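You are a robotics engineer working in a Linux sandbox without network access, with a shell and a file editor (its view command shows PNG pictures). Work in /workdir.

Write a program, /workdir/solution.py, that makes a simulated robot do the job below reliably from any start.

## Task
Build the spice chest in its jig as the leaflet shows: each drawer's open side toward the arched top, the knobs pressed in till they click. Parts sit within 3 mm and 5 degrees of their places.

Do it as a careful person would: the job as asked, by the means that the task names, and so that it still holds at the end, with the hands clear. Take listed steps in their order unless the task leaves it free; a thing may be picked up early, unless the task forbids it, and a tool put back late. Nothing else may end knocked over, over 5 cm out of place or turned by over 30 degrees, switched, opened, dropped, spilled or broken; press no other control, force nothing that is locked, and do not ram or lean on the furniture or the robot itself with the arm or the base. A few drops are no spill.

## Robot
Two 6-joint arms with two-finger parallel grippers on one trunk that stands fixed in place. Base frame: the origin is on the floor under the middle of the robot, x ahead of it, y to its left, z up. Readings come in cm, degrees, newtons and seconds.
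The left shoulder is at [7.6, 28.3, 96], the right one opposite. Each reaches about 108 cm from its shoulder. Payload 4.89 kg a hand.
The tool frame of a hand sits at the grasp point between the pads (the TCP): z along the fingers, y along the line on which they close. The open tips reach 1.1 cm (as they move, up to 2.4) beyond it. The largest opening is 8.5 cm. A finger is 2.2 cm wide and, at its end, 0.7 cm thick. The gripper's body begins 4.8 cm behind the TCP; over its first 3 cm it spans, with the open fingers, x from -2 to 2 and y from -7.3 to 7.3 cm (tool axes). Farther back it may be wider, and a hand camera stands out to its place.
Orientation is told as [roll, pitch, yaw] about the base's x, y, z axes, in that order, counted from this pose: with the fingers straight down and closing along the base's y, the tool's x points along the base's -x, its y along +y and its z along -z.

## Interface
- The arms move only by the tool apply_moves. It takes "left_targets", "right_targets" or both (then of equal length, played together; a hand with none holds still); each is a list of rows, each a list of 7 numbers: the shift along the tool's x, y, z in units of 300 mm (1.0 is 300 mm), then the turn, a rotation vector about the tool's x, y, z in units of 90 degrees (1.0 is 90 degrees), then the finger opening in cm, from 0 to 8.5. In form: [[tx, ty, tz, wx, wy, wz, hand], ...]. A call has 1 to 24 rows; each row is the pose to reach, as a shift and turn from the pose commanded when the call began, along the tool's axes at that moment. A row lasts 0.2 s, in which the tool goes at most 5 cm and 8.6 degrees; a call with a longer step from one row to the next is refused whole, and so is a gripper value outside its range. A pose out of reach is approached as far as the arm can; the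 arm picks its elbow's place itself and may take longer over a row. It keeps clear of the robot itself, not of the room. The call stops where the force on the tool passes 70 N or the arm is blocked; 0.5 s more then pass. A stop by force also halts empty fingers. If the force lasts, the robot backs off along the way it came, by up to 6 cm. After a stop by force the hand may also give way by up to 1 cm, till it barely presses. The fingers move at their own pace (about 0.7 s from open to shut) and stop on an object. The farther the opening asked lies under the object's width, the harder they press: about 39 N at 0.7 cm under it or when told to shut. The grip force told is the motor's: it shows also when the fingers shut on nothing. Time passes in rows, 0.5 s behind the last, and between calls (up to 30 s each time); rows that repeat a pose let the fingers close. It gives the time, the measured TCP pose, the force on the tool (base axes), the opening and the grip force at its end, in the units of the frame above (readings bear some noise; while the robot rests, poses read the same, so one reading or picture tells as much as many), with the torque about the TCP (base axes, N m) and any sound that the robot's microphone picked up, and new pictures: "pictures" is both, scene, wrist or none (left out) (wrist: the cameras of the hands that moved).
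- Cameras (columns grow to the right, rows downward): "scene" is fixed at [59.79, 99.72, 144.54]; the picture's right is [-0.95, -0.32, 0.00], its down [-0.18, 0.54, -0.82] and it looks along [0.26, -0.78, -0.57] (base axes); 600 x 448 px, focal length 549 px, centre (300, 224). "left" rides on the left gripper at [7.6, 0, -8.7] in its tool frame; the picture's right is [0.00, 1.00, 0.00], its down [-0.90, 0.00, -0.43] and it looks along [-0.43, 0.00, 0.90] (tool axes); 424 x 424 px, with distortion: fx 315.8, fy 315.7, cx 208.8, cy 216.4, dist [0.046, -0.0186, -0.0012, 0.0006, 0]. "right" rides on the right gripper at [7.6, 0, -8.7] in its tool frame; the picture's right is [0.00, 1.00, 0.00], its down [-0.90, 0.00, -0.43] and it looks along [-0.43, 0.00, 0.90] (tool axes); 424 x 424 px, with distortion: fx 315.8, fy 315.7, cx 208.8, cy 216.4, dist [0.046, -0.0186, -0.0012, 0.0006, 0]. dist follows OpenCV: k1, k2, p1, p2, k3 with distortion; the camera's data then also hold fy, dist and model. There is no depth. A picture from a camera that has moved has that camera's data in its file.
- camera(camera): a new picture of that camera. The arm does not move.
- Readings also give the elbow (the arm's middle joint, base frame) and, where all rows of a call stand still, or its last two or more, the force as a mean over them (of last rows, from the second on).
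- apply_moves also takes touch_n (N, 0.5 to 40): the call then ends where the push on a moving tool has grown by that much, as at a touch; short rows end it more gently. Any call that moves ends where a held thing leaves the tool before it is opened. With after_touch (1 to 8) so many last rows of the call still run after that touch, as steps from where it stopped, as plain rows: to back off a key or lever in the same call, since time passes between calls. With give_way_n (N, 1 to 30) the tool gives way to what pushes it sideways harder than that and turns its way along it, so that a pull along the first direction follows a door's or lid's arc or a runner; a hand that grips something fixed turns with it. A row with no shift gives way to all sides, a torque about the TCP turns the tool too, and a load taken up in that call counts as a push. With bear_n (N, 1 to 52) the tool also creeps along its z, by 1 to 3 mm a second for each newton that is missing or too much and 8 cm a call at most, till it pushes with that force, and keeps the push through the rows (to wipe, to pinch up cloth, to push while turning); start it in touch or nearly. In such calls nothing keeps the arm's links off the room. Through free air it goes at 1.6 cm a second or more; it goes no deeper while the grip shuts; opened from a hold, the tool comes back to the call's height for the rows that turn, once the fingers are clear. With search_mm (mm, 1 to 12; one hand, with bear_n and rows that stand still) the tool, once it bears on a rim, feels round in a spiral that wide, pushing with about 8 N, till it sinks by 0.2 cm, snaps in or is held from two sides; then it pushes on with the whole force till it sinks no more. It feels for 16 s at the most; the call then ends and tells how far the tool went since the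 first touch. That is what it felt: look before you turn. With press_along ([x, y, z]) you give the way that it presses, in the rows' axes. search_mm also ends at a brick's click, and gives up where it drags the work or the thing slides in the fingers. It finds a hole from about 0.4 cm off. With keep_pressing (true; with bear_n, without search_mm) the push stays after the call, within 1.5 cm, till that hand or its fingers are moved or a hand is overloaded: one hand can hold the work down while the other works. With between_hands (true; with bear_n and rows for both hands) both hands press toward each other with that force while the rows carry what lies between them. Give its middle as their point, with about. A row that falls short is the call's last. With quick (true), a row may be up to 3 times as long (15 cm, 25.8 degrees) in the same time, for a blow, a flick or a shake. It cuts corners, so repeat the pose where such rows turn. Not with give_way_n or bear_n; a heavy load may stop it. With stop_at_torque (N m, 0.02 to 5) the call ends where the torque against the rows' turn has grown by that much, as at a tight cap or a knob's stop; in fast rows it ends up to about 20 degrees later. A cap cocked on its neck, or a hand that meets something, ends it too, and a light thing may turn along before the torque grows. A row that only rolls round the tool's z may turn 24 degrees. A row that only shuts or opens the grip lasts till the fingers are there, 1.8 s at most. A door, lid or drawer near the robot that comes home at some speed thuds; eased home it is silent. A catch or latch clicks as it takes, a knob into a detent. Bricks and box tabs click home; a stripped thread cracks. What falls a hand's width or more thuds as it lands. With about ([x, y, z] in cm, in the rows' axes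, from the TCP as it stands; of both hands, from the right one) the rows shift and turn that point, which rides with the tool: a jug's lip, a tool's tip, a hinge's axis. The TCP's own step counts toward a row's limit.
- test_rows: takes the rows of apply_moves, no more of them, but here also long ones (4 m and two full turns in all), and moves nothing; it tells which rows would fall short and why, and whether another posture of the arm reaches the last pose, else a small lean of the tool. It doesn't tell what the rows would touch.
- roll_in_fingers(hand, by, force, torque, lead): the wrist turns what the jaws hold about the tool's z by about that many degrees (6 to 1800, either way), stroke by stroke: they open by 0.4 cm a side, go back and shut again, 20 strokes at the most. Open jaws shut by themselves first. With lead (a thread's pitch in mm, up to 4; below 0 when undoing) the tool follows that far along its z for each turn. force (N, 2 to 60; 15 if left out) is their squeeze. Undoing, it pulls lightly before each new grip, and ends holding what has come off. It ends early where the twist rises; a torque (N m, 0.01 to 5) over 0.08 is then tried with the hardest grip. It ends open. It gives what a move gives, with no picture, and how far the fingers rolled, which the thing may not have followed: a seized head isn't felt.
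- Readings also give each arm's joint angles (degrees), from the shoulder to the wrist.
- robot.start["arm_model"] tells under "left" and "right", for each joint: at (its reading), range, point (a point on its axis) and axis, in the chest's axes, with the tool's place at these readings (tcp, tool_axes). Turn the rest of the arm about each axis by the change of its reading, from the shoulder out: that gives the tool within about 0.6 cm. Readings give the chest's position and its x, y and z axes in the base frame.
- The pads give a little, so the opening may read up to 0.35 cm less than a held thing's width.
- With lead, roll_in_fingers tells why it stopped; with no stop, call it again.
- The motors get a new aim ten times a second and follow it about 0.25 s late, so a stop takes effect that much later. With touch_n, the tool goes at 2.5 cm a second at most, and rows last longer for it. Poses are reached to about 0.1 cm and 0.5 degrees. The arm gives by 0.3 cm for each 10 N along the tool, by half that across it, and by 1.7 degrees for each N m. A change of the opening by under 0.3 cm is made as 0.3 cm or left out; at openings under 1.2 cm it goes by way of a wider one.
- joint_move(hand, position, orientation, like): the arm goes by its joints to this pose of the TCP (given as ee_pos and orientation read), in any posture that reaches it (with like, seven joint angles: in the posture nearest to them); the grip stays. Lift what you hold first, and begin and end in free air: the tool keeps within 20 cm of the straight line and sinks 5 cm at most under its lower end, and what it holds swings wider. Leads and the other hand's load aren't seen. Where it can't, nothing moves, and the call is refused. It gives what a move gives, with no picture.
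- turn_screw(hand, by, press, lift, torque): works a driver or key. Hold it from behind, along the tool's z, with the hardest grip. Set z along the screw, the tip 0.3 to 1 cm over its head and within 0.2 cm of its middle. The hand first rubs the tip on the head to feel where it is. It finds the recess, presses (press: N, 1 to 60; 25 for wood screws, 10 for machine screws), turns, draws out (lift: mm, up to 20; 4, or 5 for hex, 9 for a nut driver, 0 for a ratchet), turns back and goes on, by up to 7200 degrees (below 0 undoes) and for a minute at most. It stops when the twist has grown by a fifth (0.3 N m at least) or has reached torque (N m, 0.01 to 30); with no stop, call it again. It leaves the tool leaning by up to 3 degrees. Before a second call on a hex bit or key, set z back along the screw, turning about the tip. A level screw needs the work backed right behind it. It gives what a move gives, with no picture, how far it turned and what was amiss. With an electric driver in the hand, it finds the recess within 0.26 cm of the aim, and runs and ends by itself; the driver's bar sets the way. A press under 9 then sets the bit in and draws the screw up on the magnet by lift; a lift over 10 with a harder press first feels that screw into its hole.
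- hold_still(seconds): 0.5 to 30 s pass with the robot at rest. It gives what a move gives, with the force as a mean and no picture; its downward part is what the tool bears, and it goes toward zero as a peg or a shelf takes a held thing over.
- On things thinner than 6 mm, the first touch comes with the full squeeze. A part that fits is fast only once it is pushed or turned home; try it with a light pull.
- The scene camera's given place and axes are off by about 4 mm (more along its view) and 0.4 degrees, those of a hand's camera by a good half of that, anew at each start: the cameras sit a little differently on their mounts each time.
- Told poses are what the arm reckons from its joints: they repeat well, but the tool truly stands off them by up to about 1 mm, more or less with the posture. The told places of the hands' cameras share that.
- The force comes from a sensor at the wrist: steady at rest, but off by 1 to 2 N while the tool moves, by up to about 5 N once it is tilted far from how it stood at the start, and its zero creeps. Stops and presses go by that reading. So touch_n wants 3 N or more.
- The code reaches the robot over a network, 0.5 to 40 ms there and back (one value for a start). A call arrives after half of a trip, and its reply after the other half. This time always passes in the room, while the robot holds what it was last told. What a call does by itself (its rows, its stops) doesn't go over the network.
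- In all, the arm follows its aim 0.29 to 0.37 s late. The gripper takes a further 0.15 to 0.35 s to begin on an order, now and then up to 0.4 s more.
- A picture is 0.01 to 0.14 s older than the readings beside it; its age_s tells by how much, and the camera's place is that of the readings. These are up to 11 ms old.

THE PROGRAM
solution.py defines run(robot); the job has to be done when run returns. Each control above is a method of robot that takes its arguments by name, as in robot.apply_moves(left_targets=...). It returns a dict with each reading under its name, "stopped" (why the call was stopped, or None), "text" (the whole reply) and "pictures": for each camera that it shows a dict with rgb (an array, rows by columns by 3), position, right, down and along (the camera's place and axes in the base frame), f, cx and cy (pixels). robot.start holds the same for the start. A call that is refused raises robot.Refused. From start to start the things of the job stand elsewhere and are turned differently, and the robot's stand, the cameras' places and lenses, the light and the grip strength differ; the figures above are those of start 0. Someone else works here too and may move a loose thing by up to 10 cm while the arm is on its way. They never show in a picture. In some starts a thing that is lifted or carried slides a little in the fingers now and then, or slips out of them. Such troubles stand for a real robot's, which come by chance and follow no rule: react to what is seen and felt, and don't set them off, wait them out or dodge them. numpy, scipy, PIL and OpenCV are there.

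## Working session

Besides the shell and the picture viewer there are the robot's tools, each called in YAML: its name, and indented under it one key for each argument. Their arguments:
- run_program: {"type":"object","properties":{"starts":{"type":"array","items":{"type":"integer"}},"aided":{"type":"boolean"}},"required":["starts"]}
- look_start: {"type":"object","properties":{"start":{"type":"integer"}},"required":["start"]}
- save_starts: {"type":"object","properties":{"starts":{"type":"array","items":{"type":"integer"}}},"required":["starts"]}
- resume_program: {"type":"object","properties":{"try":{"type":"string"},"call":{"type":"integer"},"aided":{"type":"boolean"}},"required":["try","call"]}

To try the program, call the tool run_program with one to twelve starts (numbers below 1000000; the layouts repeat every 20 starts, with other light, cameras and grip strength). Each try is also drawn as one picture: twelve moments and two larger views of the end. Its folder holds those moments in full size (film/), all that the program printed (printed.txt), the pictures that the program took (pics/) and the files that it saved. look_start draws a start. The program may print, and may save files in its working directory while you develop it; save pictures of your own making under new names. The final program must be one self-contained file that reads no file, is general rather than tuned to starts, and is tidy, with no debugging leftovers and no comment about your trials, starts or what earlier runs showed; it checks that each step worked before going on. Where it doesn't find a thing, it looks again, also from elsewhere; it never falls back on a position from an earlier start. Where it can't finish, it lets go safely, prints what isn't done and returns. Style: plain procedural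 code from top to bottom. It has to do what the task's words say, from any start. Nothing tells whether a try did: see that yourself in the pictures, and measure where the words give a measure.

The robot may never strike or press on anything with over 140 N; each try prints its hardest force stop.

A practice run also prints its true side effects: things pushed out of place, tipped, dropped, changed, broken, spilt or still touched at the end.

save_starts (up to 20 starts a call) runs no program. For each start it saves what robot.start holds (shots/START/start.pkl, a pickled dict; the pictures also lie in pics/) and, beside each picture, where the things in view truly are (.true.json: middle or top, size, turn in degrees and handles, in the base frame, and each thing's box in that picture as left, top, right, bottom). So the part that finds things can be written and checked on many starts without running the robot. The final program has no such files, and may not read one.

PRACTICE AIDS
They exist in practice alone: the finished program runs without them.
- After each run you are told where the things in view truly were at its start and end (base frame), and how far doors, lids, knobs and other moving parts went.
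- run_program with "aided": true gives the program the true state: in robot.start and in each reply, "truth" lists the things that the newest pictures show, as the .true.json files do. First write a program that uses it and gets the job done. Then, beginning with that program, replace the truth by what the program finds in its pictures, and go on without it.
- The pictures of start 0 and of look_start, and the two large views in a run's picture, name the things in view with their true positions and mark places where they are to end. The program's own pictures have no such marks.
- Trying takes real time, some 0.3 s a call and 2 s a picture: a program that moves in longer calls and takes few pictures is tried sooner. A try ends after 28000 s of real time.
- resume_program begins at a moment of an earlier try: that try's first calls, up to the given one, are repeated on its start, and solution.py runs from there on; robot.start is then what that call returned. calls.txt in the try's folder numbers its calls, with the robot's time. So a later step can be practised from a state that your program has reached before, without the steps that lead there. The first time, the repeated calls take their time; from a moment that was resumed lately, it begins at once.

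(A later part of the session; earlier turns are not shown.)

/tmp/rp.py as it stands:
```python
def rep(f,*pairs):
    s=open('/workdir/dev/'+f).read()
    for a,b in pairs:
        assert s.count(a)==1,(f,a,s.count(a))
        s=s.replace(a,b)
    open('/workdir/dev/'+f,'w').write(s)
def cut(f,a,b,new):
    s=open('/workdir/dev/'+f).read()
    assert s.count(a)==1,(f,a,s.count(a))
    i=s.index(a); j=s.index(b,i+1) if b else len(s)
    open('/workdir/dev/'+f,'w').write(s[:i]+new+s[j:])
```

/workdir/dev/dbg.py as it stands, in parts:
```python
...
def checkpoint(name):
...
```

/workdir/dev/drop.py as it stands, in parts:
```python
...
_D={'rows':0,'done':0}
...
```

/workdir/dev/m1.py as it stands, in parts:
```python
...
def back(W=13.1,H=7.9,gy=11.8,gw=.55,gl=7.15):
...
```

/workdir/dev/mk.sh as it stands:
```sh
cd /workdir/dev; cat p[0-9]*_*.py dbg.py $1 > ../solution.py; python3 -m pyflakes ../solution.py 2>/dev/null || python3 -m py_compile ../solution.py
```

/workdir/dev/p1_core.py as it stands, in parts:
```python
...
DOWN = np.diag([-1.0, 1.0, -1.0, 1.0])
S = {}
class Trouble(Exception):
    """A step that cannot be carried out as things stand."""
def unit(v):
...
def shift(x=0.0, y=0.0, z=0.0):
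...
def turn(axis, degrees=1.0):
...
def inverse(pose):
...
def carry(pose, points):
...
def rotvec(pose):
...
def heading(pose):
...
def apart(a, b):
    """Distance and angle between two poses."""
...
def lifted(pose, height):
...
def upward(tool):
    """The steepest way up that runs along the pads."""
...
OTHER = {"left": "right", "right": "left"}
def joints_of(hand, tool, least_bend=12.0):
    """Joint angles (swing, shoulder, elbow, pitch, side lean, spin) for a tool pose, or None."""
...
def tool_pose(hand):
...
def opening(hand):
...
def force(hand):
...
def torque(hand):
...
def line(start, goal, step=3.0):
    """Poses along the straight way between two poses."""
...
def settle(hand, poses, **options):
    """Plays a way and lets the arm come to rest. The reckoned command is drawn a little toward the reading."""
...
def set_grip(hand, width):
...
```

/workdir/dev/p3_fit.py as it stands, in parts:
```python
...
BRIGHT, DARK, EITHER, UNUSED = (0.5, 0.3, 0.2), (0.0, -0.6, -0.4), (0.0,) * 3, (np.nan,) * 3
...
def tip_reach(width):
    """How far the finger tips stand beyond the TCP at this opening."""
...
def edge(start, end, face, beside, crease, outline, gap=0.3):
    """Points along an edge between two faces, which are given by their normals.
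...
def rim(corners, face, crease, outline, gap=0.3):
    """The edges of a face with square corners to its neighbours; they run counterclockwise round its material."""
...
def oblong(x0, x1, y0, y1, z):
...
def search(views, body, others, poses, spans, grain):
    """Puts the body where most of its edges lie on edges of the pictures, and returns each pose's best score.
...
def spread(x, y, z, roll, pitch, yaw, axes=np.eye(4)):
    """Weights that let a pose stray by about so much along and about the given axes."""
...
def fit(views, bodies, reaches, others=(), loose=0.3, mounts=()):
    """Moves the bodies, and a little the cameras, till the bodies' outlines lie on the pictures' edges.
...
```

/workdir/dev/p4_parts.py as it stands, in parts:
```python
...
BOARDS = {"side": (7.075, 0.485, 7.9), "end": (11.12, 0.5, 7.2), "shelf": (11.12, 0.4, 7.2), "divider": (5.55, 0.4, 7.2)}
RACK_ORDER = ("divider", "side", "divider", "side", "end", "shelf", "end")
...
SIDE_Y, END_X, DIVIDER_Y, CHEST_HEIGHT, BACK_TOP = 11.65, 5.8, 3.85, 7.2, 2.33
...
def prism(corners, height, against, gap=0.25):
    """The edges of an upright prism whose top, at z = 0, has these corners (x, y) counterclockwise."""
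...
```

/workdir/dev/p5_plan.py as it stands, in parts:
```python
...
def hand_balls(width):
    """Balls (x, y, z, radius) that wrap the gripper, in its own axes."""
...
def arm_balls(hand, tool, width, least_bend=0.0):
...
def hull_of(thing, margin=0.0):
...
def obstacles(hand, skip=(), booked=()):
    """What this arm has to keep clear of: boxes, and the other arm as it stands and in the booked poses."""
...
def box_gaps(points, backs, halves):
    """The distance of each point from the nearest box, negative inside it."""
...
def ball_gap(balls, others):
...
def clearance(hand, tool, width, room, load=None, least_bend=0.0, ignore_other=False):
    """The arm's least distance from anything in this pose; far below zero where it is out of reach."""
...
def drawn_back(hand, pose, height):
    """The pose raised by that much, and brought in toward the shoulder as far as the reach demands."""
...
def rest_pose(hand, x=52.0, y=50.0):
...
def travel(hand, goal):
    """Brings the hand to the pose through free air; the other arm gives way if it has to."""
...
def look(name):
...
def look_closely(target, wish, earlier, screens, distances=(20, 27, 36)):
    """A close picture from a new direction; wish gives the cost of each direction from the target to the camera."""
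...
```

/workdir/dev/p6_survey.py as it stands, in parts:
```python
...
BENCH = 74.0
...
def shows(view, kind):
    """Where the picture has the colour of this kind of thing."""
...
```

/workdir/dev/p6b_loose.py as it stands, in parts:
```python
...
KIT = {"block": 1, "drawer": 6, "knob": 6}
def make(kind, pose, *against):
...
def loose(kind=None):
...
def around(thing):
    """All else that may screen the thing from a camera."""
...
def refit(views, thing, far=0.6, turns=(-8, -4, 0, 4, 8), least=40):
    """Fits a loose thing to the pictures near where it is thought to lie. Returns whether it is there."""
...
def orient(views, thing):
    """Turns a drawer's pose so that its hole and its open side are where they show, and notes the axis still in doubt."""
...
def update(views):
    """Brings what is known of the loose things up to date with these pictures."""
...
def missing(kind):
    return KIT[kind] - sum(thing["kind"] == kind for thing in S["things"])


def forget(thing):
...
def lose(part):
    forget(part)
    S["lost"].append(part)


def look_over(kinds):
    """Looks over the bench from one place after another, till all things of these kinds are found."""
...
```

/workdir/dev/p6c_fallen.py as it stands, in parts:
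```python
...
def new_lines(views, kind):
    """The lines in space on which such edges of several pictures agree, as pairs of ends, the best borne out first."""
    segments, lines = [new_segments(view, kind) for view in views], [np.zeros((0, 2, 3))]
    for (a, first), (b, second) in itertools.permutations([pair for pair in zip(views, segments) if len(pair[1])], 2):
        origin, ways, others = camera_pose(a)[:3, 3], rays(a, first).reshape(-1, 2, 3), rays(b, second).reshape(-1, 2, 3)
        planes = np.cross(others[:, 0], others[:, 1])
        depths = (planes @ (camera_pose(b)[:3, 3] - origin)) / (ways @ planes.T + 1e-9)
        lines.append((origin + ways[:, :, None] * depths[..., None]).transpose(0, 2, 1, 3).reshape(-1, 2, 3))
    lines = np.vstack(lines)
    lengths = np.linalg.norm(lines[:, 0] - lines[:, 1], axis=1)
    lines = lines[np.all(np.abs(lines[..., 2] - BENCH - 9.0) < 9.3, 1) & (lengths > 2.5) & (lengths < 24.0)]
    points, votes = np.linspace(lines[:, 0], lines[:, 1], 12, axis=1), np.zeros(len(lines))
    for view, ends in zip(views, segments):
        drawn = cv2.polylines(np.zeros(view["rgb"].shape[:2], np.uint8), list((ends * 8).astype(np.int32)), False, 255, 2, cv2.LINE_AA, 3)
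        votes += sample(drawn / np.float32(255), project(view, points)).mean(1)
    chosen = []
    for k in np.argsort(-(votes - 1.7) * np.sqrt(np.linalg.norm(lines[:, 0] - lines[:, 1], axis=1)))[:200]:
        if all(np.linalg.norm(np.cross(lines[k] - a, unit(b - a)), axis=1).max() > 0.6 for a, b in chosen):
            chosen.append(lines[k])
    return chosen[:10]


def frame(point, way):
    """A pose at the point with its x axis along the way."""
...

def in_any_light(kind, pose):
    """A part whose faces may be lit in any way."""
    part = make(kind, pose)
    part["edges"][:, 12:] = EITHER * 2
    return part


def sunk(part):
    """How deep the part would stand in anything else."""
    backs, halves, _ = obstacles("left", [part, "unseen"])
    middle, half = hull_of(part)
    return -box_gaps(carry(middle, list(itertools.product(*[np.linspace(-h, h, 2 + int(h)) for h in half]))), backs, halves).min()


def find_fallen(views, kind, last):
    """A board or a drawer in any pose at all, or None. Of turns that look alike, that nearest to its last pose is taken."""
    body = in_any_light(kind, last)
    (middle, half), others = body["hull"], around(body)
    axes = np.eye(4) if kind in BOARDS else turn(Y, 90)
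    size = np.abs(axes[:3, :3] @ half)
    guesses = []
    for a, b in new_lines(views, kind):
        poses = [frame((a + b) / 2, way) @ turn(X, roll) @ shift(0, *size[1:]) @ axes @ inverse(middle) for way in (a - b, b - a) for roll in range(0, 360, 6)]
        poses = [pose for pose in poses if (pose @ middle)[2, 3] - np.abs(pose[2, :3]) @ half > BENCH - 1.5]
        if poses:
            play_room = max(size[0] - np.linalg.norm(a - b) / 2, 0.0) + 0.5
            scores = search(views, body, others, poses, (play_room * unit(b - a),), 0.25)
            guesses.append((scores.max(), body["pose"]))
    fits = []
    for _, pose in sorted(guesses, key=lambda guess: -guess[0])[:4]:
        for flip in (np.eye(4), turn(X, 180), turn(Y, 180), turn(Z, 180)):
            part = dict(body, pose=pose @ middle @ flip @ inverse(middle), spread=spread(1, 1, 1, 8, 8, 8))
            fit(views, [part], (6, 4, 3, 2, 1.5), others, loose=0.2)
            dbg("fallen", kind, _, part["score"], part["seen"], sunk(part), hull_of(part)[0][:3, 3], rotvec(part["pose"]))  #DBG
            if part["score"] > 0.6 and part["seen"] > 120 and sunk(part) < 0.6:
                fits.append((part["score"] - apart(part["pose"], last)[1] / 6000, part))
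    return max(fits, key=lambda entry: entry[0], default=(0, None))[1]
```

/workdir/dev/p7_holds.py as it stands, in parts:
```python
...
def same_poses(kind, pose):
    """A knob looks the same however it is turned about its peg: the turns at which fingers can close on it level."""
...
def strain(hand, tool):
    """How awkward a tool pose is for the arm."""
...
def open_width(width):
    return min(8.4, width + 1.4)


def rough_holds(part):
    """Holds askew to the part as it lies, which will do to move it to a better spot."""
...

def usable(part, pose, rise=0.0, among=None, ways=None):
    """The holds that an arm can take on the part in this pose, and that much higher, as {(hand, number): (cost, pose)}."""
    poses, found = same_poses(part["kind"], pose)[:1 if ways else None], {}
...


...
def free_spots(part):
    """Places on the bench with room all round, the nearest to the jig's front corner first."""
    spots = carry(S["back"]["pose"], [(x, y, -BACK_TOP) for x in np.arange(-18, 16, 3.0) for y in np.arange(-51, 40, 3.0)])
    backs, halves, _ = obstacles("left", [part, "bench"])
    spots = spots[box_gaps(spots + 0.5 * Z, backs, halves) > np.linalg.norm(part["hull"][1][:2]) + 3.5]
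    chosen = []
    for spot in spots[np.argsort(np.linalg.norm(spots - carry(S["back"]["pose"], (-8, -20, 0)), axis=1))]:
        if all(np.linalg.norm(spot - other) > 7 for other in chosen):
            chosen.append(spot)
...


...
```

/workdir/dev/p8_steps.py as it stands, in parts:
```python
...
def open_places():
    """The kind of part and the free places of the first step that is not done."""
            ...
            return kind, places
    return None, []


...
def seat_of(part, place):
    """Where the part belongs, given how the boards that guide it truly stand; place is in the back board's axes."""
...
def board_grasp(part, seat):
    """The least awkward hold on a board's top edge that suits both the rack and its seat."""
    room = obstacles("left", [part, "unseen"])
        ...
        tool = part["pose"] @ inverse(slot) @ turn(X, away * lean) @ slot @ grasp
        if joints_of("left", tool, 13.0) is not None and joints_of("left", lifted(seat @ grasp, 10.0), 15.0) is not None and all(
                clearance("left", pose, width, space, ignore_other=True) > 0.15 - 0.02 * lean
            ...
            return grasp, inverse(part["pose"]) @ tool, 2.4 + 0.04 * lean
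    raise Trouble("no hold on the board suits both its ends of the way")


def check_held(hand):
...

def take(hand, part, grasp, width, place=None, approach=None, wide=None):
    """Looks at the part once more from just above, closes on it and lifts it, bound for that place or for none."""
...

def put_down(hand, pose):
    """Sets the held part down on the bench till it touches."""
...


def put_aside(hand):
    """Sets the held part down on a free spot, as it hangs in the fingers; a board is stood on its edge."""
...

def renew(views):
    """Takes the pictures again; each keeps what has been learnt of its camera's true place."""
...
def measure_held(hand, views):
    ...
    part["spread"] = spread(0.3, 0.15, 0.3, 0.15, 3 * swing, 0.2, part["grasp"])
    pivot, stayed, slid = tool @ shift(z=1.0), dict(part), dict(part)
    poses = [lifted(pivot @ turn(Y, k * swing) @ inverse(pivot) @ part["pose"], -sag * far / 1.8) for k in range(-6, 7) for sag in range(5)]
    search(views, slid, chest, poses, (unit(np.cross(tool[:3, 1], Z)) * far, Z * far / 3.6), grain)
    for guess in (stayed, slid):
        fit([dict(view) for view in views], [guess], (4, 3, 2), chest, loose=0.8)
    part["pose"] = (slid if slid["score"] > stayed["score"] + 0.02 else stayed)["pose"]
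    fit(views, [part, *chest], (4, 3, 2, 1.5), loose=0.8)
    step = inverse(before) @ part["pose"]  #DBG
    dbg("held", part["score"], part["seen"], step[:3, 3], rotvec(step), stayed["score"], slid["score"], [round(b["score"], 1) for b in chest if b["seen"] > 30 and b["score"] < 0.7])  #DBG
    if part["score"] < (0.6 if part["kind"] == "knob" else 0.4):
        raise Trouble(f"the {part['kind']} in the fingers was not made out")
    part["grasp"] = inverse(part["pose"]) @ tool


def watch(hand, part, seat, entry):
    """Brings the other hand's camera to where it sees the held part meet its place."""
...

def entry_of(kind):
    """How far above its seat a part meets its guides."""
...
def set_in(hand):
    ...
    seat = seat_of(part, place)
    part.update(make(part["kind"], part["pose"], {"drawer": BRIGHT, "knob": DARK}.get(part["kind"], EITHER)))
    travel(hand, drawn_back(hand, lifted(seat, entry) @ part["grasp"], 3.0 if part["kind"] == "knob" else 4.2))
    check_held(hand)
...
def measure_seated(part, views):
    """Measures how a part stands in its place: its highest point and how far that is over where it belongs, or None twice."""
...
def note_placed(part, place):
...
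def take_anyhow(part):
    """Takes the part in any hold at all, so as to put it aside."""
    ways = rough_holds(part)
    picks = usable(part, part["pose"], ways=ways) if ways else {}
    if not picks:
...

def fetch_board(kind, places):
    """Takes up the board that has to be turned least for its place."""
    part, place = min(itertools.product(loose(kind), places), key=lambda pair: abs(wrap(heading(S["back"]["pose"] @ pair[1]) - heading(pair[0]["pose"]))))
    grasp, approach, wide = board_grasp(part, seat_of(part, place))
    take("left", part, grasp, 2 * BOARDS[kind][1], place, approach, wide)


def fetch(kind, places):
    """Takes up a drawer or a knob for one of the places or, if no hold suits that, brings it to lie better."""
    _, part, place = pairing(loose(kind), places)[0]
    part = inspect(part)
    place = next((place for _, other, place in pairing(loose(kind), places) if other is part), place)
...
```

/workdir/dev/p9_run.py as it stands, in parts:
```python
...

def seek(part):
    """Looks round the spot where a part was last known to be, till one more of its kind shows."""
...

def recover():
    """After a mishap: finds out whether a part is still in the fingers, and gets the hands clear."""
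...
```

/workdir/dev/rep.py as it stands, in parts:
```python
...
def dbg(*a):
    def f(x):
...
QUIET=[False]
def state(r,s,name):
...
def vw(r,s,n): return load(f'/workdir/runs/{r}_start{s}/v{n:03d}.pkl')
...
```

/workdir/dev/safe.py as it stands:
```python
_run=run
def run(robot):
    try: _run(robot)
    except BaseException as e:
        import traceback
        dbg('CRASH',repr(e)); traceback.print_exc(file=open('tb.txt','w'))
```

View /tmp/a.png

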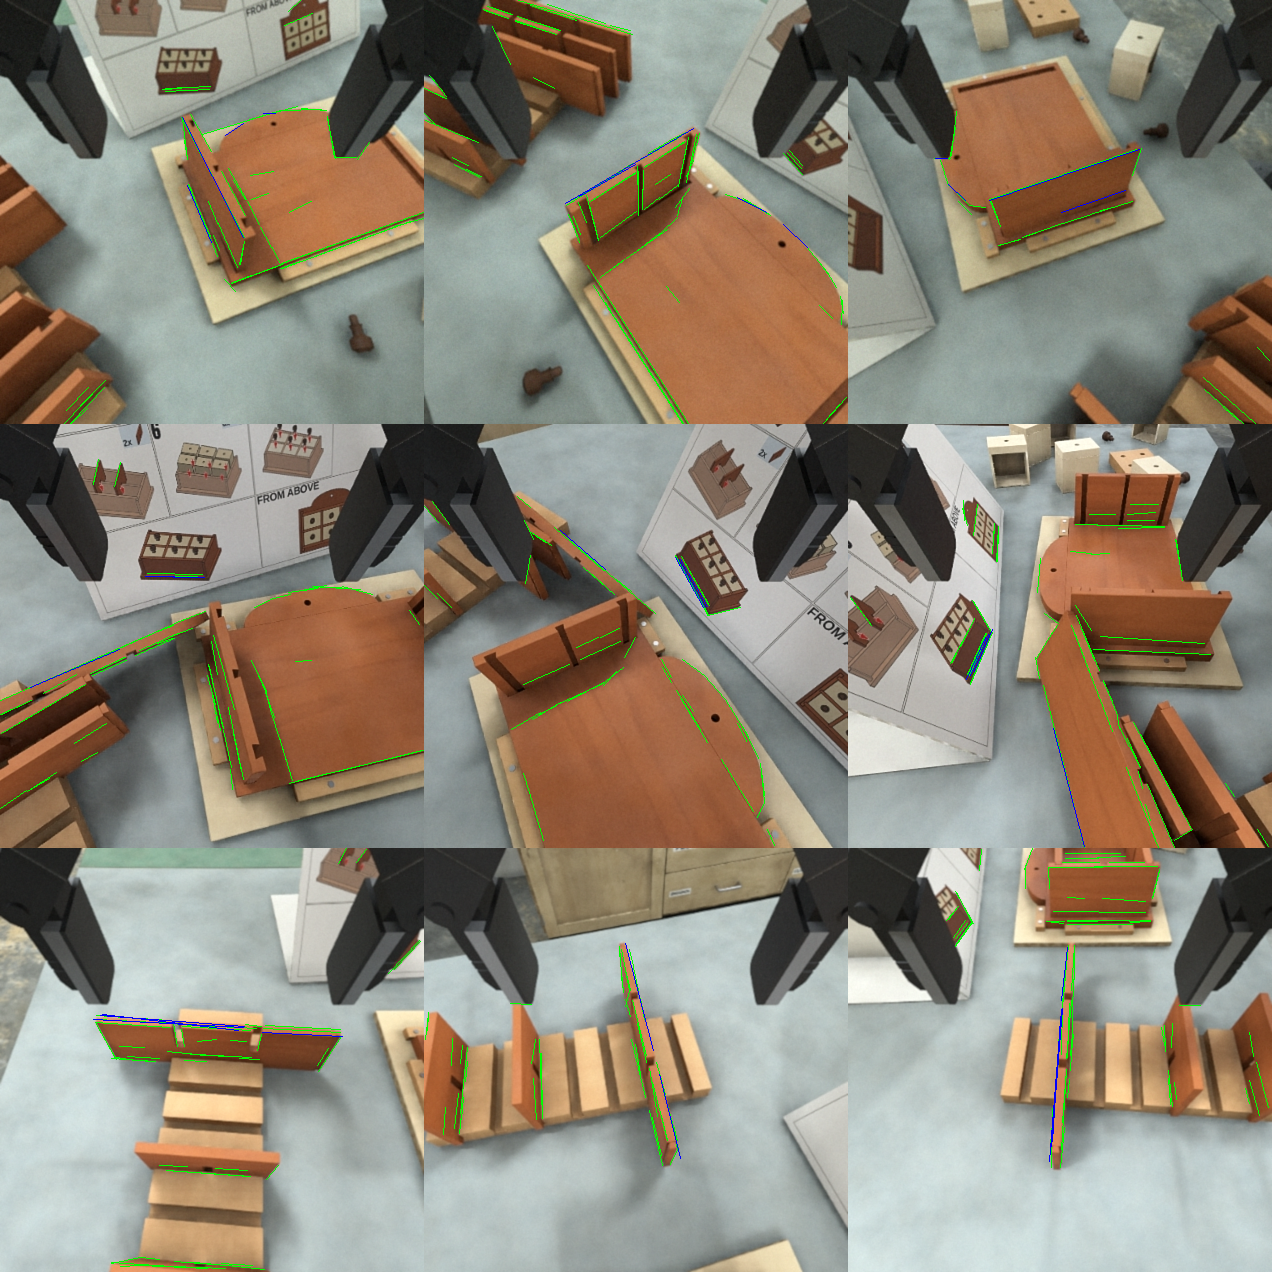

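```bash
cd /workdir/dev; for s in 62 75 67; do python3 /tmp/t13.py 3 025:$s | sed 's/np.float64//g; s/array//g; s/  */ /g' | cut -c1-120 | head -8; done
```

```text
fallen side 174.22 0.47 728.00 0.07 [85.096 13.189 80.244] [-171.817 -3.614 0.218]
fallen side 174.22 0.39 1030.00 0.17 [84.999 13.306 80.185] [9.46 0.704 2.117]
fallen side 174.22 0.58 879.00 0.18 [85.043 13.179 80.166] [ 0.267 11.89 -177.058]
fallen side 174.22 0.33 866.00 0.04 [85.088 13.438 80.253] [ 3.632 -178.596 -18.524]
fallen side 138.47 0.39 714.00 0.52 [86.976 15.183 77.812] [-166.641 -1.079 -4.409]
fallen side 138.47 0.31 992.00 0.69 [86.968 15.226 77.696] [13.485 -3.531 0.633]
fallen side 138.47 0.35 863.00 0.67 [86.965 15.218 77.693] [ 5.166 20.864 -178.025]
fallen side 138.47 0.33 829.00 0.55 [86.972 15.191 77.817] [ -0.989 175.422 20.713]
fallen side 179.02 0.63 619.00 0.71 [85.14 17.96 79.95] [-172.774 -0.33 -4.333]
fallen side 179.02 0.45 965.00 0.62 [85.153 18.083 79.895] [ 8.489 -3.097 0.352]
fallen side 179.02 0.70 805.00 0.74 [85.157 17.98 79.896] [ 4.434 11.137 -179.409]
fallen side 179.02 0.41 781.00 0.35 [85.139 18.188 79.96 ] [ -0.446 176.343 16.346]
fallen side 124.13 0.17 924.00 -2.10 [87.854 22.389 82.583] [ -3.538 88.802 155.985]
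fallen side 124.13 0.31 501.00 -2.11 [87.909 22.384 82.794] [ 0.783 152.73 -91.32 ]
fallen side 124.13 0.21 842.00 -2.07 [87.872 22.547 82.52 ] [122.6 -0.531 2.524]
fallen side 124.13 0.22 580.00 -2.13 [87.923 22.336 82.711] [-60.895 -2.544 -0.566]
fallen side 248.09 0.36 997.00 0.74 [77.356 36.853 78.767] [ 37.314 -36.91 -90.102]
fallen side 248.09 0.56 552.00 0.48 [77.29 36.854 78.968] [-95.596 104.575 -43.644]
fallen side 248.09 0.45 840.00 0.55 [77.3 36.925 78.959] [104.63 95.306 42.846]
fallen side 248.09 0.29 656.00 1.07 [77.426 36.876 78.307] [-38.118 -37.544 78.245]
fallen side 231.26 0.19 1061.00 0.38 [77.635 37.056 79.293] [ 33.163 -40.894 -90.265]
fallen side 231.26 0.47 448.00 0.64 [77.579 37.106 79.005] [-100.294 108.478 -40.596]
fallen side 231.26 0.38 876.00 0.10 [77.391 37.101 79.612] [104.502 95.893 40.193]
fallen side 231.26 0.22 756.00 0.60 [77.575 37.13 78.861] [-39.734 -32.411 78.412]
```

```bash
cd /workdir/dev; python3 - <<'E'
exec(open('/tmp/rp.py').read())
cut('p6c_fallen.py','def in_any_light',None,'''def in_any_light(kind, pose):
    """A part whose faces may be lit in any way."""
    part = make(kind, pose)
    part["edges"][:, 12:] = EITHER * 2
    return part


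def sunk(part):
    """How deep the part would stand in anything else but the slotted rack and back."""
    backs, halves, _ = obstacles("left", [part, "unseen", "rack", "back"])
    middle, half = hull_of(part)
    return -box_gaps(carry(middle, list(itertools.product(*[np.linspace(-h, h, 2 + int(h)) for h in half]))), backs, halves).min()


def along_lines(views, body):
    """The likeliest poses of a plain box of the body's size that has one of its long edges on a new line."""
    (middle, half), others = body["hull"], around(body)
    x, y, z = half
    edges = np.vstack([prism(np.array(oblong(-x, x, -y, y, 0))[:, :2], 2 * z, EITHER, 0.35), rim(oblong(-x, x, -y, y, -2 * z)[::-1], -Z, EITHER, EITHER, 0.35)])
    edges[:, 12:] = EITHER * 2
    plain, guesses = dict(body, edges=edges, boxes=[body["hull"]]), []
    axes = np.eye(4) if x > z else turn(Y, 90)
    size = np.abs(axes[:3, :3] @ half)
    for a, b in new_lines(views, body["kind"]):
        slide = unit(b - a) * (max(size[0] - np.linalg.norm(a - b) / 2, 0.0) + 0.5)
        for way, roll in itertools.product((a - b, b - a), range(0, 360, 10)):
            poses = [frame((a + b) / 2, way) @ turn(X, roll + more) @ shift(0, *size[1:]) @ axes @ inverse(middle) for more in (0, 5)]
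            if (poses[0] @ middle)[2, 3] - np.abs(poses[0][2, :3]) @ half > BENCH - 1.5:
                guesses.append((search(views, plain, others, poses, (slide,), 0.2).max(), plain["pose"]))
    return [pose for _, pose in sorted(guesses, key=lambda guess: -guess[0])[:24]]


def find_fallen(views, kind, last):
    """A board or a drawer in any pose at all, or None. Of turns that look alike, that nearest to its last pose is taken."""
    body = in_any_light(kind, last)
    middle, others, fits = body["hull"][0], around(body), []
    for pose, flip in itertools.product(along_lines(views, body), (np.eye(4), turn(X, 180), turn(Y, 180), turn(Z, 180))):
        part = dict(body, pose=pose @ middle @ flip @ inverse(middle), spread=spread(1, 1, 1, 8, 8, 8))
        fit([dict(view) for view in views], [part], (4, 3, 2, 1.5), others, loose=0.2)
        if part["score"] > 0.55 and part["seen"] > 120 and sunk(part) < 0.6:
            dbg("fallen", kind, part["score"], part["seen"], sunk(part), hull_of(part)[0][:3, 3], rotvec(part["pose"]))  #DBG
            fits.append(((part["score"] - 0.3 - apart(part["pose"], last)[1] / 3000) * np.sqrt(part["seen"]), part))
    return max(fits, key=lambda entry: entry[0], default=(0, None))[1]
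''')
rep('p6c_fallen.py',("""    points, votes =""","""    lines = lines[box_gaps(lines.mean(1), np.array([inverse(S["fixtures"]["leaflet"][0])]), np.array([S["fixtures"]["leaflet"][1]])) > 0]
    points, votes ="""))
E
python3 /tmp/t13.py 3 025:{61,62,63,65,66,67,68,71,75,78} | sed 's/np.float64//g; s/array//g'
```

```text
61 end ((0.77), (1059.0), ([102.9,  42.2,  76.1]), ([ 0.88,  0.25, -0.41]), 114, (-0.13)) 13s
62 side ((0.82), (869.0), ([85. , 12.6, 80.2]), ([0., 0., 1.]), 2, (-0.6)) 10s
63 end ((0.73), (964.0), ([79. ,  0.8, 80. ]), ([0.06, 0.  , 1.  ]), 3, (0.35)) 13s
65 divider ((0.99), (509.0), ([85.8, 27.4, 77.7]), ([-0., -0.,  1.]), 21, (-0.07)) 9s
66 shelf ((0.92), (894.0), ([90.1, 41.7, 78.4]), ([-0., -0.,  1.]), 1, (-0.78)) 20s
67 side ((0.86), (940.0), ([78. , 37. , 79.2]), ([-0.54,  0.04,  0.84]), 39, (-0.14)) 12s
68 end ((0.91), (536.0), ([90.3, 35. , 78.8]), ([-0.44, -0.18,  0.88]), 30, (0.13)) 14s
71 end ((0.84), (848.0), ([79.1, -4.1, 79.9]), ([0.01, 0.  , 1.  ]), 0, (0.39)) 16s
75 side ((0.89), (762.0), ([85.1, 17.5, 79.9]), ([-0.05, -0.  ,  1.  ]), 3, (-0.06)) 11s
78 end ((0.93), (743.0), ([89.6, 35. , 80. ]), ([-0.01,  0.01,  1.  ]), 1, (-0.16)) 12s
```

```bash
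cd /workdir/dev; python3 - <<'E'
exec(open('/tmp/rp.py').read())
rep('p6b_loose.py',("""    return KIT[kind] - sum(""","""    return KIT.get(kind, RACK_ORDER.count(kind)) - sum("""))
cut('p6c_fallen.py','def sunk','def along_lines','''def gap_round(part, skip):
    """The part's least distance from anything else, below zero where it would stand in it."""
    backs, halves, _ = obstacles("left", [part, "unseen", *skip])
    middle, half = hull_of(part)
    return box_gaps(carry(middle, list(itertools.product(*[np.linspace(-h, h, 2 + int(h)) for h in half]))), backs, halves).min()


''')
cut('p6c_fallen.py','def find_fallen',None,'''def find_fallen(views, kind, last):
    """Adds a board or a drawer that shows in any pose at all. Of turns that look alike, that nearest to its last pose is taken."""
    body = in_any_light(kind, last)
    middle, others, fits = body["hull"][0], around(body), []
    for pose, flip in itertools.product([last] + along_lines(views, body), (np.eye(4), turn(X, 180), turn(Y, 180), turn(Z, 180))):
        part = dict(body, pose=pose @ middle @ flip @ inverse(middle), spread=spread(1, 1, 1, 8, 8, 8))
        fit([dict(view) for view in views], [part], (4, 3, 2, 1.5), others, loose=0.2)
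        if part["score"] > 0.62 and part["seen"] > 120 and gap_round(part, ("rack", "back")) > -0.6:
            fits.append(((part["score"] - 0.3 - apart(part["pose"], last)[1] / 3000) * np.sqrt(part["seen"]), part))
    if fits:
        part = max(fits, key=lambda entry: entry[0])[1]
        dbg("fallen", kind, part["score"], part["seen"], hull_of(part)[0][:3, 3], part["pose"][:3, 2], heading(part["pose"]))  #DBG
        S["things"].append(part)
        if kind == "drawer":
            orient(views, part)
''')
rep('p7_holds.py',("""def usable(""",'''def board_holds(part):
    """Holds on a board however it lies: by its faces at any edge, or across its width."""
    (middle, size), (length, half, height), ways = part["hull"], BOARDS[part["kind"]], []
    for tilt, flip, along in itertools.product(range(-60, 61, 15), (0, 180), (0, 0.3, -0.3, 0.6, -0.6, 0.95, -0.95)):
        rims = [(turn(Y, 90 * k), size[::2][k % 2], size[::2][1 - k % 2]) for k in range(4)]
        tips = [(1.2 * (3 - depth), way @ shift(along * span, 0, reach - depth), 2 * half) for way, span, reach in rims for depth in (3, 2, 1)]
        tips += [(abs(tilt) / 15, turn(X, face) @ shift(along * length, 0, 0.15 - half + 1.1 * abs(np.sin(np.radians(tilt)))), height)
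                 for face in (90, -90) if abs(tilt) < 40 and abs(along) < 0.9]
        for bother, tip, width in tips:
            grasp = middle @ tip @ turn(Y, tilt) @ turn(Z, flip) @ DOWN @ shift(z=-tip_reach(width))
            balls = hand_balls(open_width(width))
            if np.all(box_gaps(carry(grasp, balls[:, :3]), inverse(middle)[None], size[None]) > balls[:, 3] + 0.1):
                ways.append((bother + 4 * abs(along) + abs(tilt) / 45 + 8 * (not can_stand(grasp)), grasp, width))
    return ways


def can_stand(grasp):
    """Whether a board in this hold can be stood on its lower edge."""
    return grasp[2, 2] < -0.49


def usable('''),
("    return min(8.4, width + 1.4)","    return min(8.5, width + 1.4)"),
("""    spots = carry(S["back"]["pose"], [(x, y, -BACK_TOP) for x in np.arange(-18, 16, 3.0) for y in np.arange(-51, 40, 3.0)])
    backs, halves, _ = obstacles("left", [part, "bench"])
    spots = spots[box_gaps(spots + 0.5 * Z, backs, halves) > np.linalg.norm(part["hull"][1][:2]) + 3.5]
    chosen = []
    for spot in spots[np.argsort(np.linalg.norm(spots - carry(S["back"]["pose"], (-8, -20, 0)), axis=1))]:
""","""    spots = carry(S["back"]["pose"], [(x, y, -BACK_TOP) for x in np.arange(-18, 16, 3.0) for y in np.arange(-51, 52, 3.0)])
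    backs, halves, _ = obstacles("left", [part, "bench"])
    room, best = (4.0, (-15, 20, 0)) if part["kind"] in BOARDS else (np.linalg.norm(part["hull"][1][:2]) + 3.5, (-8, -20, 0))
    spots = spots[box_gaps(spots + 0.5 * Z, backs, halves) > room]
    chosen = []
    for spot in spots[np.argsort(np.linalg.norm(spots - carry(S["back"]["pose"], best), axis=1))]:
"""),("the nearest to the jig's front corner first","the handiest first"))

cut('p8_steps.py','def take(hand','def put_down','''def close_on(hand, part, grasp, wide):
    """Looks at the part once more from just above, and closes the fingers on it."""
    kind = part["kind"]
    back = shift(*upward(part["pose"] @ grasp) * (2.0 if kind == "knob" else 4.2))
    set_grip(hand, wide)
    travel(hand, drawn_back(hand, back @ part["pose"] @ grasp, 1.5 if kind == "knob" else 2.3))
    before = part["pose"]  #DBG
    there = refit([look(hand)], part, 0.45, (-2, 0, 2), 15)
    dbg("before pick", kind, hand, part["score"], part["seen"], (part["pose"] - before)[:3, 3], rotvec(part["pose"] @ inverse(before)))  #DBG
    if not there:
        lose(part)
        raise Trouble(f"the {kind} is not where it was")
    if kind == "knob":
        part["pose"] = min(same_poses(kind, part["pose"]), key=lambda pose: apart(pose @ grasp, S["command"][hand])[1])
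    tool = part["pose"] @ grasp
    if settle(hand, line(S["command"][hand], back @ tool, 1.0) + line(back @ tool, tool, 0.45), touch_n=7.0):
        dbg("met", S["reading"]["stopped"], force(hand), (tool_pose(hand) - tool)[:3, 3])  #DBG
        settle(hand, line(S["command"][hand], back @ tool, 0.5))
        lose(part)
        raise Trouble("the fingers met something on their way down")
    set_grip(hand, 0.0)
    dbg("gripped", opening(hand), force(hand), torque(hand), (tool_pose(hand) - tool)[:3, 3])  #DBG
    return tool


def take(hand, part, grasp, width, place=None, approach=None, wide=None):
    """Takes the part up, bound for that place or for none. The fingers may come at it from a slightly other pose."""
    tool = close_on(hand, part, grasp if approach is None else approach, wide or open_width(width))
    part.update({"grasp": grasp, "width": width - 0.1, "bound for": place, "taken from": part["pose"], "offered": False})
    S["held"][hand] = part
    check_held(hand)
    out = shift(*upward(tool) * (2.0 if part["kind"] in BOARDS else 3.0)) @ tool
    stopped = settle(hand, line(tool, out, 0.5) + line(out, drawn_back(hand, out, 4.0 if part["kind"] == "knob" else 8.5), 1.5), touch_n=15.0)
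    dbg("lifted", stopped, opening(hand), force(hand))  #DBG
    if stopped:
        raise Trouble(f"the {part['kind']} is caught")
    check_held(hand)


def let_go(hand):
    set_grip(hand, open_width(opening(hand)))
    S["held"][hand] = None
    tool = S["command"][hand]
    settle(hand, line(tool, drawn_back(hand, shift(*upward(tool) * 1.5) @ tool, 4.0), 1.2))


''')
cut('p8_steps.py','def put_aside','def renew','''def hand_over(giver):
    """Passes a board that cannot be stood up as it is held to the other hand, which takes it by its top edge."""
    part, taker, options = S["held"][giver], OTHER[giver], []
    part["offered"] = True
    for bother, grasp, width in board_holds(part):
        balls = [np.c_[carry(pose, some[:, :3]), some[:, 3]] for pose, some in ((grasp, hand_balls(3.0)), (part["grasp"], hand_balls(8.5)))]
        if can_stand(grasp) and bother < 4.0 and ball_gap(*balls) > 0.5:
            level = turn(Y, 90) @ inverse(frame(part["hull"][0][:3, 3], grasp[:3, 2] + part["grasp"][:3, 2]))
            for yaw in range(0, 360, 15):
                pose = shift(73.0, 0.0, 97.0) @ turn(Z, yaw) @ level
                options.append((bother / 2 + strain(giver, pose @ part["grasp"]) + strain(taker, pose @ grasp), pose, grasp, width))
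    rooms = {hand: obstacles(hand, [part]) for hand in OTHER}
    for cost, pose, grasp, width in sorted([option for option in options if option[0] < np.inf], key=lambda option: option[0]):
        tools = {giver: pose @ part["grasp"], taker: pose @ grasp}
        above = lifted(shift(*upward(tools[taker]) * 4.2) @ tools[taker], 2.3)
        gaps = [ball_gap(arm_balls(giver, tools[giver], S["grip"][giver]), balls) if balls is not None else -1.0
                for balls in (arm_balls(taker, tools[taker], 3.0), arm_balls(taker, above, 3.0))]
        if gaps[0] > 0.5 and gaps[1] > 2.5 and all(clearance(hand, tools[hand], 8.5, rooms[hand], ignore_other=True) > 1.0 for hand in OTHER):
            dbg("hand over", giver, cost, grasp[:3, 3], grasp[:3, 2], gaps)  #DBG
            travel(giver, tools[giver])
            check_held(giver)
            close_on(taker, part, grasp, 3.0)
            if abs(opening(taker) - width) > 0.45:
                let_go(taker)
                raise Trouble("the second hand missed the board")
            set_grip(giver, open_width(opening(giver)))
            S["held"].update({giver: None, taker: part})
            part.update(grasp=grasp, width=width - 0.1)
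            settle(giver, line(tools[giver], tools[giver] @ shift(z=-7.0), 1.0))
            return travel(giver, rest_pose(giver))
    raise Trouble("the board cannot be passed to the other hand")


def put_aside(hand):
    """Sets the held part down on a free spot, as it hangs in the fingers; a board is stood on its edge if it can be."""
    part, room = S["held"][hand], obstacles(hand)
    hanging = part["pose"]
    if part["kind"] in BOARDS:
        if not can_stand(part["grasp"]) and not part["offered"]:
            return hand_over(hand)
        hanging = np.eye(4) if can_stand(part["grasp"]) else part["taken from"]
    middle, half = hull_of(dict(part, pose=hanging))
    hanging = shift(*(np.abs(middle[2, :3]) @ half * Z - middle[:3, 3])) @ hanging
    options = [(strain(hand, pose @ part["grasp"]) + 0.1 * order + apart(pose, part["pose"])[1] / 200, pose)
               for order, spot in enumerate(free_spots(part)) for yaw in range(-180, 180, 15)
               for pose in [shift(*spot) @ turn(Z, yaw) @ hanging]]
    for cost, pose in sorted(options, key=lambda option: option[0]):
        lying = dict(part, pose=pose)
        middle, half = hull_of(lying)
        if (cost < np.inf and middle[0, 3] - np.abs(middle[0, :3]) @ half > 62.0 and gap_round(lying, ("bench", part)) > 2.0
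                and clearance(hand, lifted(pose @ part["grasp"], 0.3), open_width(opening(hand)), room, ignore_other=True) > 0.0):
            put_down(hand, pose)
            return lose(part)
    raise Trouble(f"there is no room to put the {part['kind']} down")


''')
rep('p6b_loose.py',("""    forget(part)
    S["lost"].append(part)
""","""    if not any(part is held for held in S["held"].values()):
        forget(part)
        S["lost"].append(part)
"""))
rep('p8_steps.py',("""    part["pose"] = (slid if slid["score"] > stayed["score"] + 0.02 else stayed)["pose"]
    fit(views, [part, *chest], (4, 3, 2, 1.5), loose=0.8)
""","""    part["pose"] = (slid if slid["score"] > stayed["score"] + 0.02 else stayed)["pose"]
    fit(views, [part, *chest], (4, 3, 2, 1.5), loose=0.8)
"""),
("""    pivot, stayed, slid = tool @ shift(z=1.0), dict(part), dict(part)
    poses = [lifted(pivot @ turn(Y, k * swing) @ inverse(pivot) @ part["pose"], -sag * far / 1.8) for k in range(-6, 7) for sag in range(5)]
    search(views, slid, chest, poses, (unit(np.cross(tool[:3, 1], Z)) * far, Z * far / 3.6), grain)
    for guess in (stayed, slid):
        fit([dict(view) for view in views], [guess], (4, 3, 2), chest, loose=0.8)
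""","""    pivot, stayed, slid = tool @ shift(z=1.0), dict(part), dict(part)
    fit([dict(view) for view in views], [stayed], (4, 3, 2), chest, loose=0.8)
    for swings in (np.arange(-6, 7) * swing, np.arange(-90, 91, 2 * swing)):
        poses = [lifted(pivot @ turn(Y, angle) @ inverse(pivot) @ part["pose"], -sag * far / 1.8) for angle in swings for sag in range(5)]
        search(views, slid, chest, poses, (unit(np.cross(tool[:3, 1], Z)) * far, Z * far / 3.6), grain)
        fit([dict(view) for view in views], [slid], (4, 3, 2), chest, loose=0.8)
        if max(stayed["score"], slid["score"]) > 0.62:
            break
"""),
("""    part["grasp"] = inverse(part["pose"]) @ tool


def watch""","""    earlier, part["grasp"] = part["grasp"], inverse(part["pose"]) @ tool
    if apart(earlier, part["grasp"])[1] > 14.0:
        raise Trouble(f"the {part['kind']} has turned in the fingers")


def watch"""),
("""    part.update(make(part["kind"], part["pose"], {"drawer": BRIGHT, "knob": DARK}.get(part["kind"], EITHER)))
""","""    if min(clearance(hand, lifted(seat, z) @ part["grasp"], part["width"] + 1.0, obstacles(hand), ignore_other=True) for z in (lowest, entry + 1.5)) < -0.4:
        return put_aside(hand)
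    part.update(against_chest(part["kind"], part["pose"]))
"""),
("""def entry_of""",'''def against_chest(kind, pose):
    """A part as it shows in front of the chest."""
    return make(kind, pose, {"drawer": BRIGHT, "knob": DARK}.get(kind, EITHER))


def entry_of'''),
("""    ways = rough_holds(part)
""","""    ways = board_holds(part) if part["kind"] in BOARDS else rough_holds(part)
"""),
("""    raise Trouble("no hold on the board suits both its ends of the way")
""","""    return None
"""),
("""The least awkward hold on a board's top edge that suits both the rack and its seat.""","""The least awkward hold on a board's top edge that suits both where it stands and its seat, or None."""),
("""        if joints_of("left", tool, 13.0) is not None and joints""","""        if tool[2, 2] < -0.45 and joints_of("left", tool, 13.0) is not None and joints"""))
cut('p8_steps.py','def fetch_board','def fetch(kind','''def fetch_board(kind, places):
    """Takes up the board that has to be turned least for its place; one that has fallen goes first."""
    boards = [part for part in loose(kind) if part.get("fallen")] or loose(kind)
    part, place = min(itertools.product(boards, places), key=lambda pair: apart(S["back"]["pose"] @ pair[1], pair[0]["pose"])[1])
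    hold = board_grasp(part, seat_of(part, place))
    if hold is None:
        return take_anyhow(part)
    take("left", part, hold[0], 2 * BOARDS[kind][1], place, *hold[1:])


''')
rep('p6c_fallen.py',("""spread=spread(1, 1, 1, 8, 8, 8))""","""spread=spread(1, 1, 1, 8, 8, 8), fallen=True)"""))
cut('p9_run.py','def seek','def recover','''def find_in_place(views, kind):
    """Notes a part that has dropped into a free place of the chest."""
    due, places = open_places()
    for place in places * (due == kind):
        part = against_chest(kind, lifted(S["back"]["pose"] @ place, CHEST_HEIGHT * (kind == "drawer")))
        part["place"] = place
        top, proud = measure_seated(part, views)
        if top is not None and part["score"] > 0.72 and (proud < 0.2 or kind not in BOARDS) and missing(kind):
            S["things"].append(part)
            return note_placed(part, place)


def seek(part):
    """Looks round the spot where a part was last known to be, and then farther afield, till it shows."""
    kind, wanted, views = part["kind"], missing(part["kind"]), []
    middle = hull_of(part)[0][:3, 3] * (1, 1, 0) + (BENCH + 3.0) * Z
    for distances in [(34, 40)] * 3 + [(46, 52)] * 3:
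        view = look_closely(middle, lambda sight: 2 * abs(sight[2] - 0.85), views, [], distances)
        views += [view] if view else []
        if view and len(views) >= 3:
            find_in_place(views[-4:], kind)
            update(views[-4:])
            if missing(kind) >= max(wanted, 1) and kind != "knob":
                find_fallen(views[-4:], kind, part["pose"])
            if missing(kind) < max(wanted, 1):
                break
    else:
        if kind in BOARDS:
            raise Trouble(f"the {kind} board is not to be seen")
        look_over([kind])
    dbg("seek", kind, missing(kind) < wanted, len(views))  #DBG
    S["lost"] = [other for other in S["lost"] if other is not part]


''')
E
cat > /tmp/t15.py <<'E'
exec(open('/workdir/dev/rep.py').read())
import re
def take(hand,part,grasp,width,place=None,*a):
    T=part['pose']@grasp; print('   take',hand,'direct' if place is not None else 'aside','stand' if can_stand(grasp) else 'OVER',grasp[:3,3].round(1),'w',width,'tilt',round(np.degrees(np.arccos(-T[2,2]))))
for a in sys.argv[1:]:
    r,s=a.split(':'); state(r,s,'lost'); QUIET[0]=True
    ns=[int(x) for x in re.findall(r'\d+',[l for l in open(f'/workdir/runs/{r}_start{s}/log.txt') if 'VIEWS' in l][0].split('VIEWS')[1])]
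    vs=[vw(r,s,n) for n in ns[:3]]; part=S['lost'][0]; kind=part['kind']; t0=time.time()
    find_in_place(vs,kind)
    if not missing(kind): print(s,kind,'in place',round(S['things'][-1]['score'],2)); continue
    find_fallen(vs,kind,part['pose']); f=S['things'][-1]; print(s,kind,round(f['score'],2),hull_of(f)[0][:3,3].round(1),f'{time.time()-t0:.0f}s'); t0=time.time()
    try: fetch_board(kind,open_places()[1])
    except Trouble as t: print('   ',t)
    print(f'   {time.time()-t0:.0f}s')
E
python3 /tmp/t15.py 025:{61,62,63,65,66,67,68,71,75,78}
```

```text
61 end 0.77 [102.9  42.2  76.1] 14s
    the end cannot be taken as it lies
   1s
62 side 0.82 [85.  12.6 80.2] 12s
   take left direct stand [ 0.   0.  -1.5] w 0.97 tilt 0
   0s
63 end in place 0.86
65 divider 0.99 [85.8 27.4 77.7] 10s
   take left direct stand [-2.8  0.  -1.5] w 0.8 tilt 0
   0s
66 shelf 0.91 [90.1 41.7 78.4] 18s
   take left direct stand [ 0.   0.  -1.5] w 0.8 tilt 0
   0s
67 side 0.87 [77.9 37.  79.4] 11s
   take left aside OVER [-6.7  0.  -7.3] w 0.97 tilt 33
   1s
68 end 0.91 [90.3 35.  78.8] 13s
   take left direct stand [-6.   0.  -1.5] w 1.0 tilt 32
   0s
71 end in place 0.85
75 side 0.89 [85.1 17.5 79.9] 11s
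   take left direct stand [ 0.   0.  -1.5] w 0.97 tilt 3
   0s
78 end 0.95 [89.6 35.1 80. ] 12s
   take left direct stand [ 0.   0.  -1.5] w 1.0 tilt 1
   0s
```

```bash
cd /workdir/dev; cat > stop.py <<'E'
SALT=1; DROP_PARTS=range(7); DROP_ROWS=(7,30)
_next=next_step
def next_step():
    if S['lost'] and 'n' not in _D: _D['n']=len(S['placed']); checkpoint('lost')
    if 'n' in _D and len(S['placed'])>_D['n'] and all(p['sure'] for p in S['placed'].values()): raise RuntimeError('RECOVERED')
    return _next()
E
sh mk.sh "drop.py stop.py safe.py"
```

```text
(no output)
```

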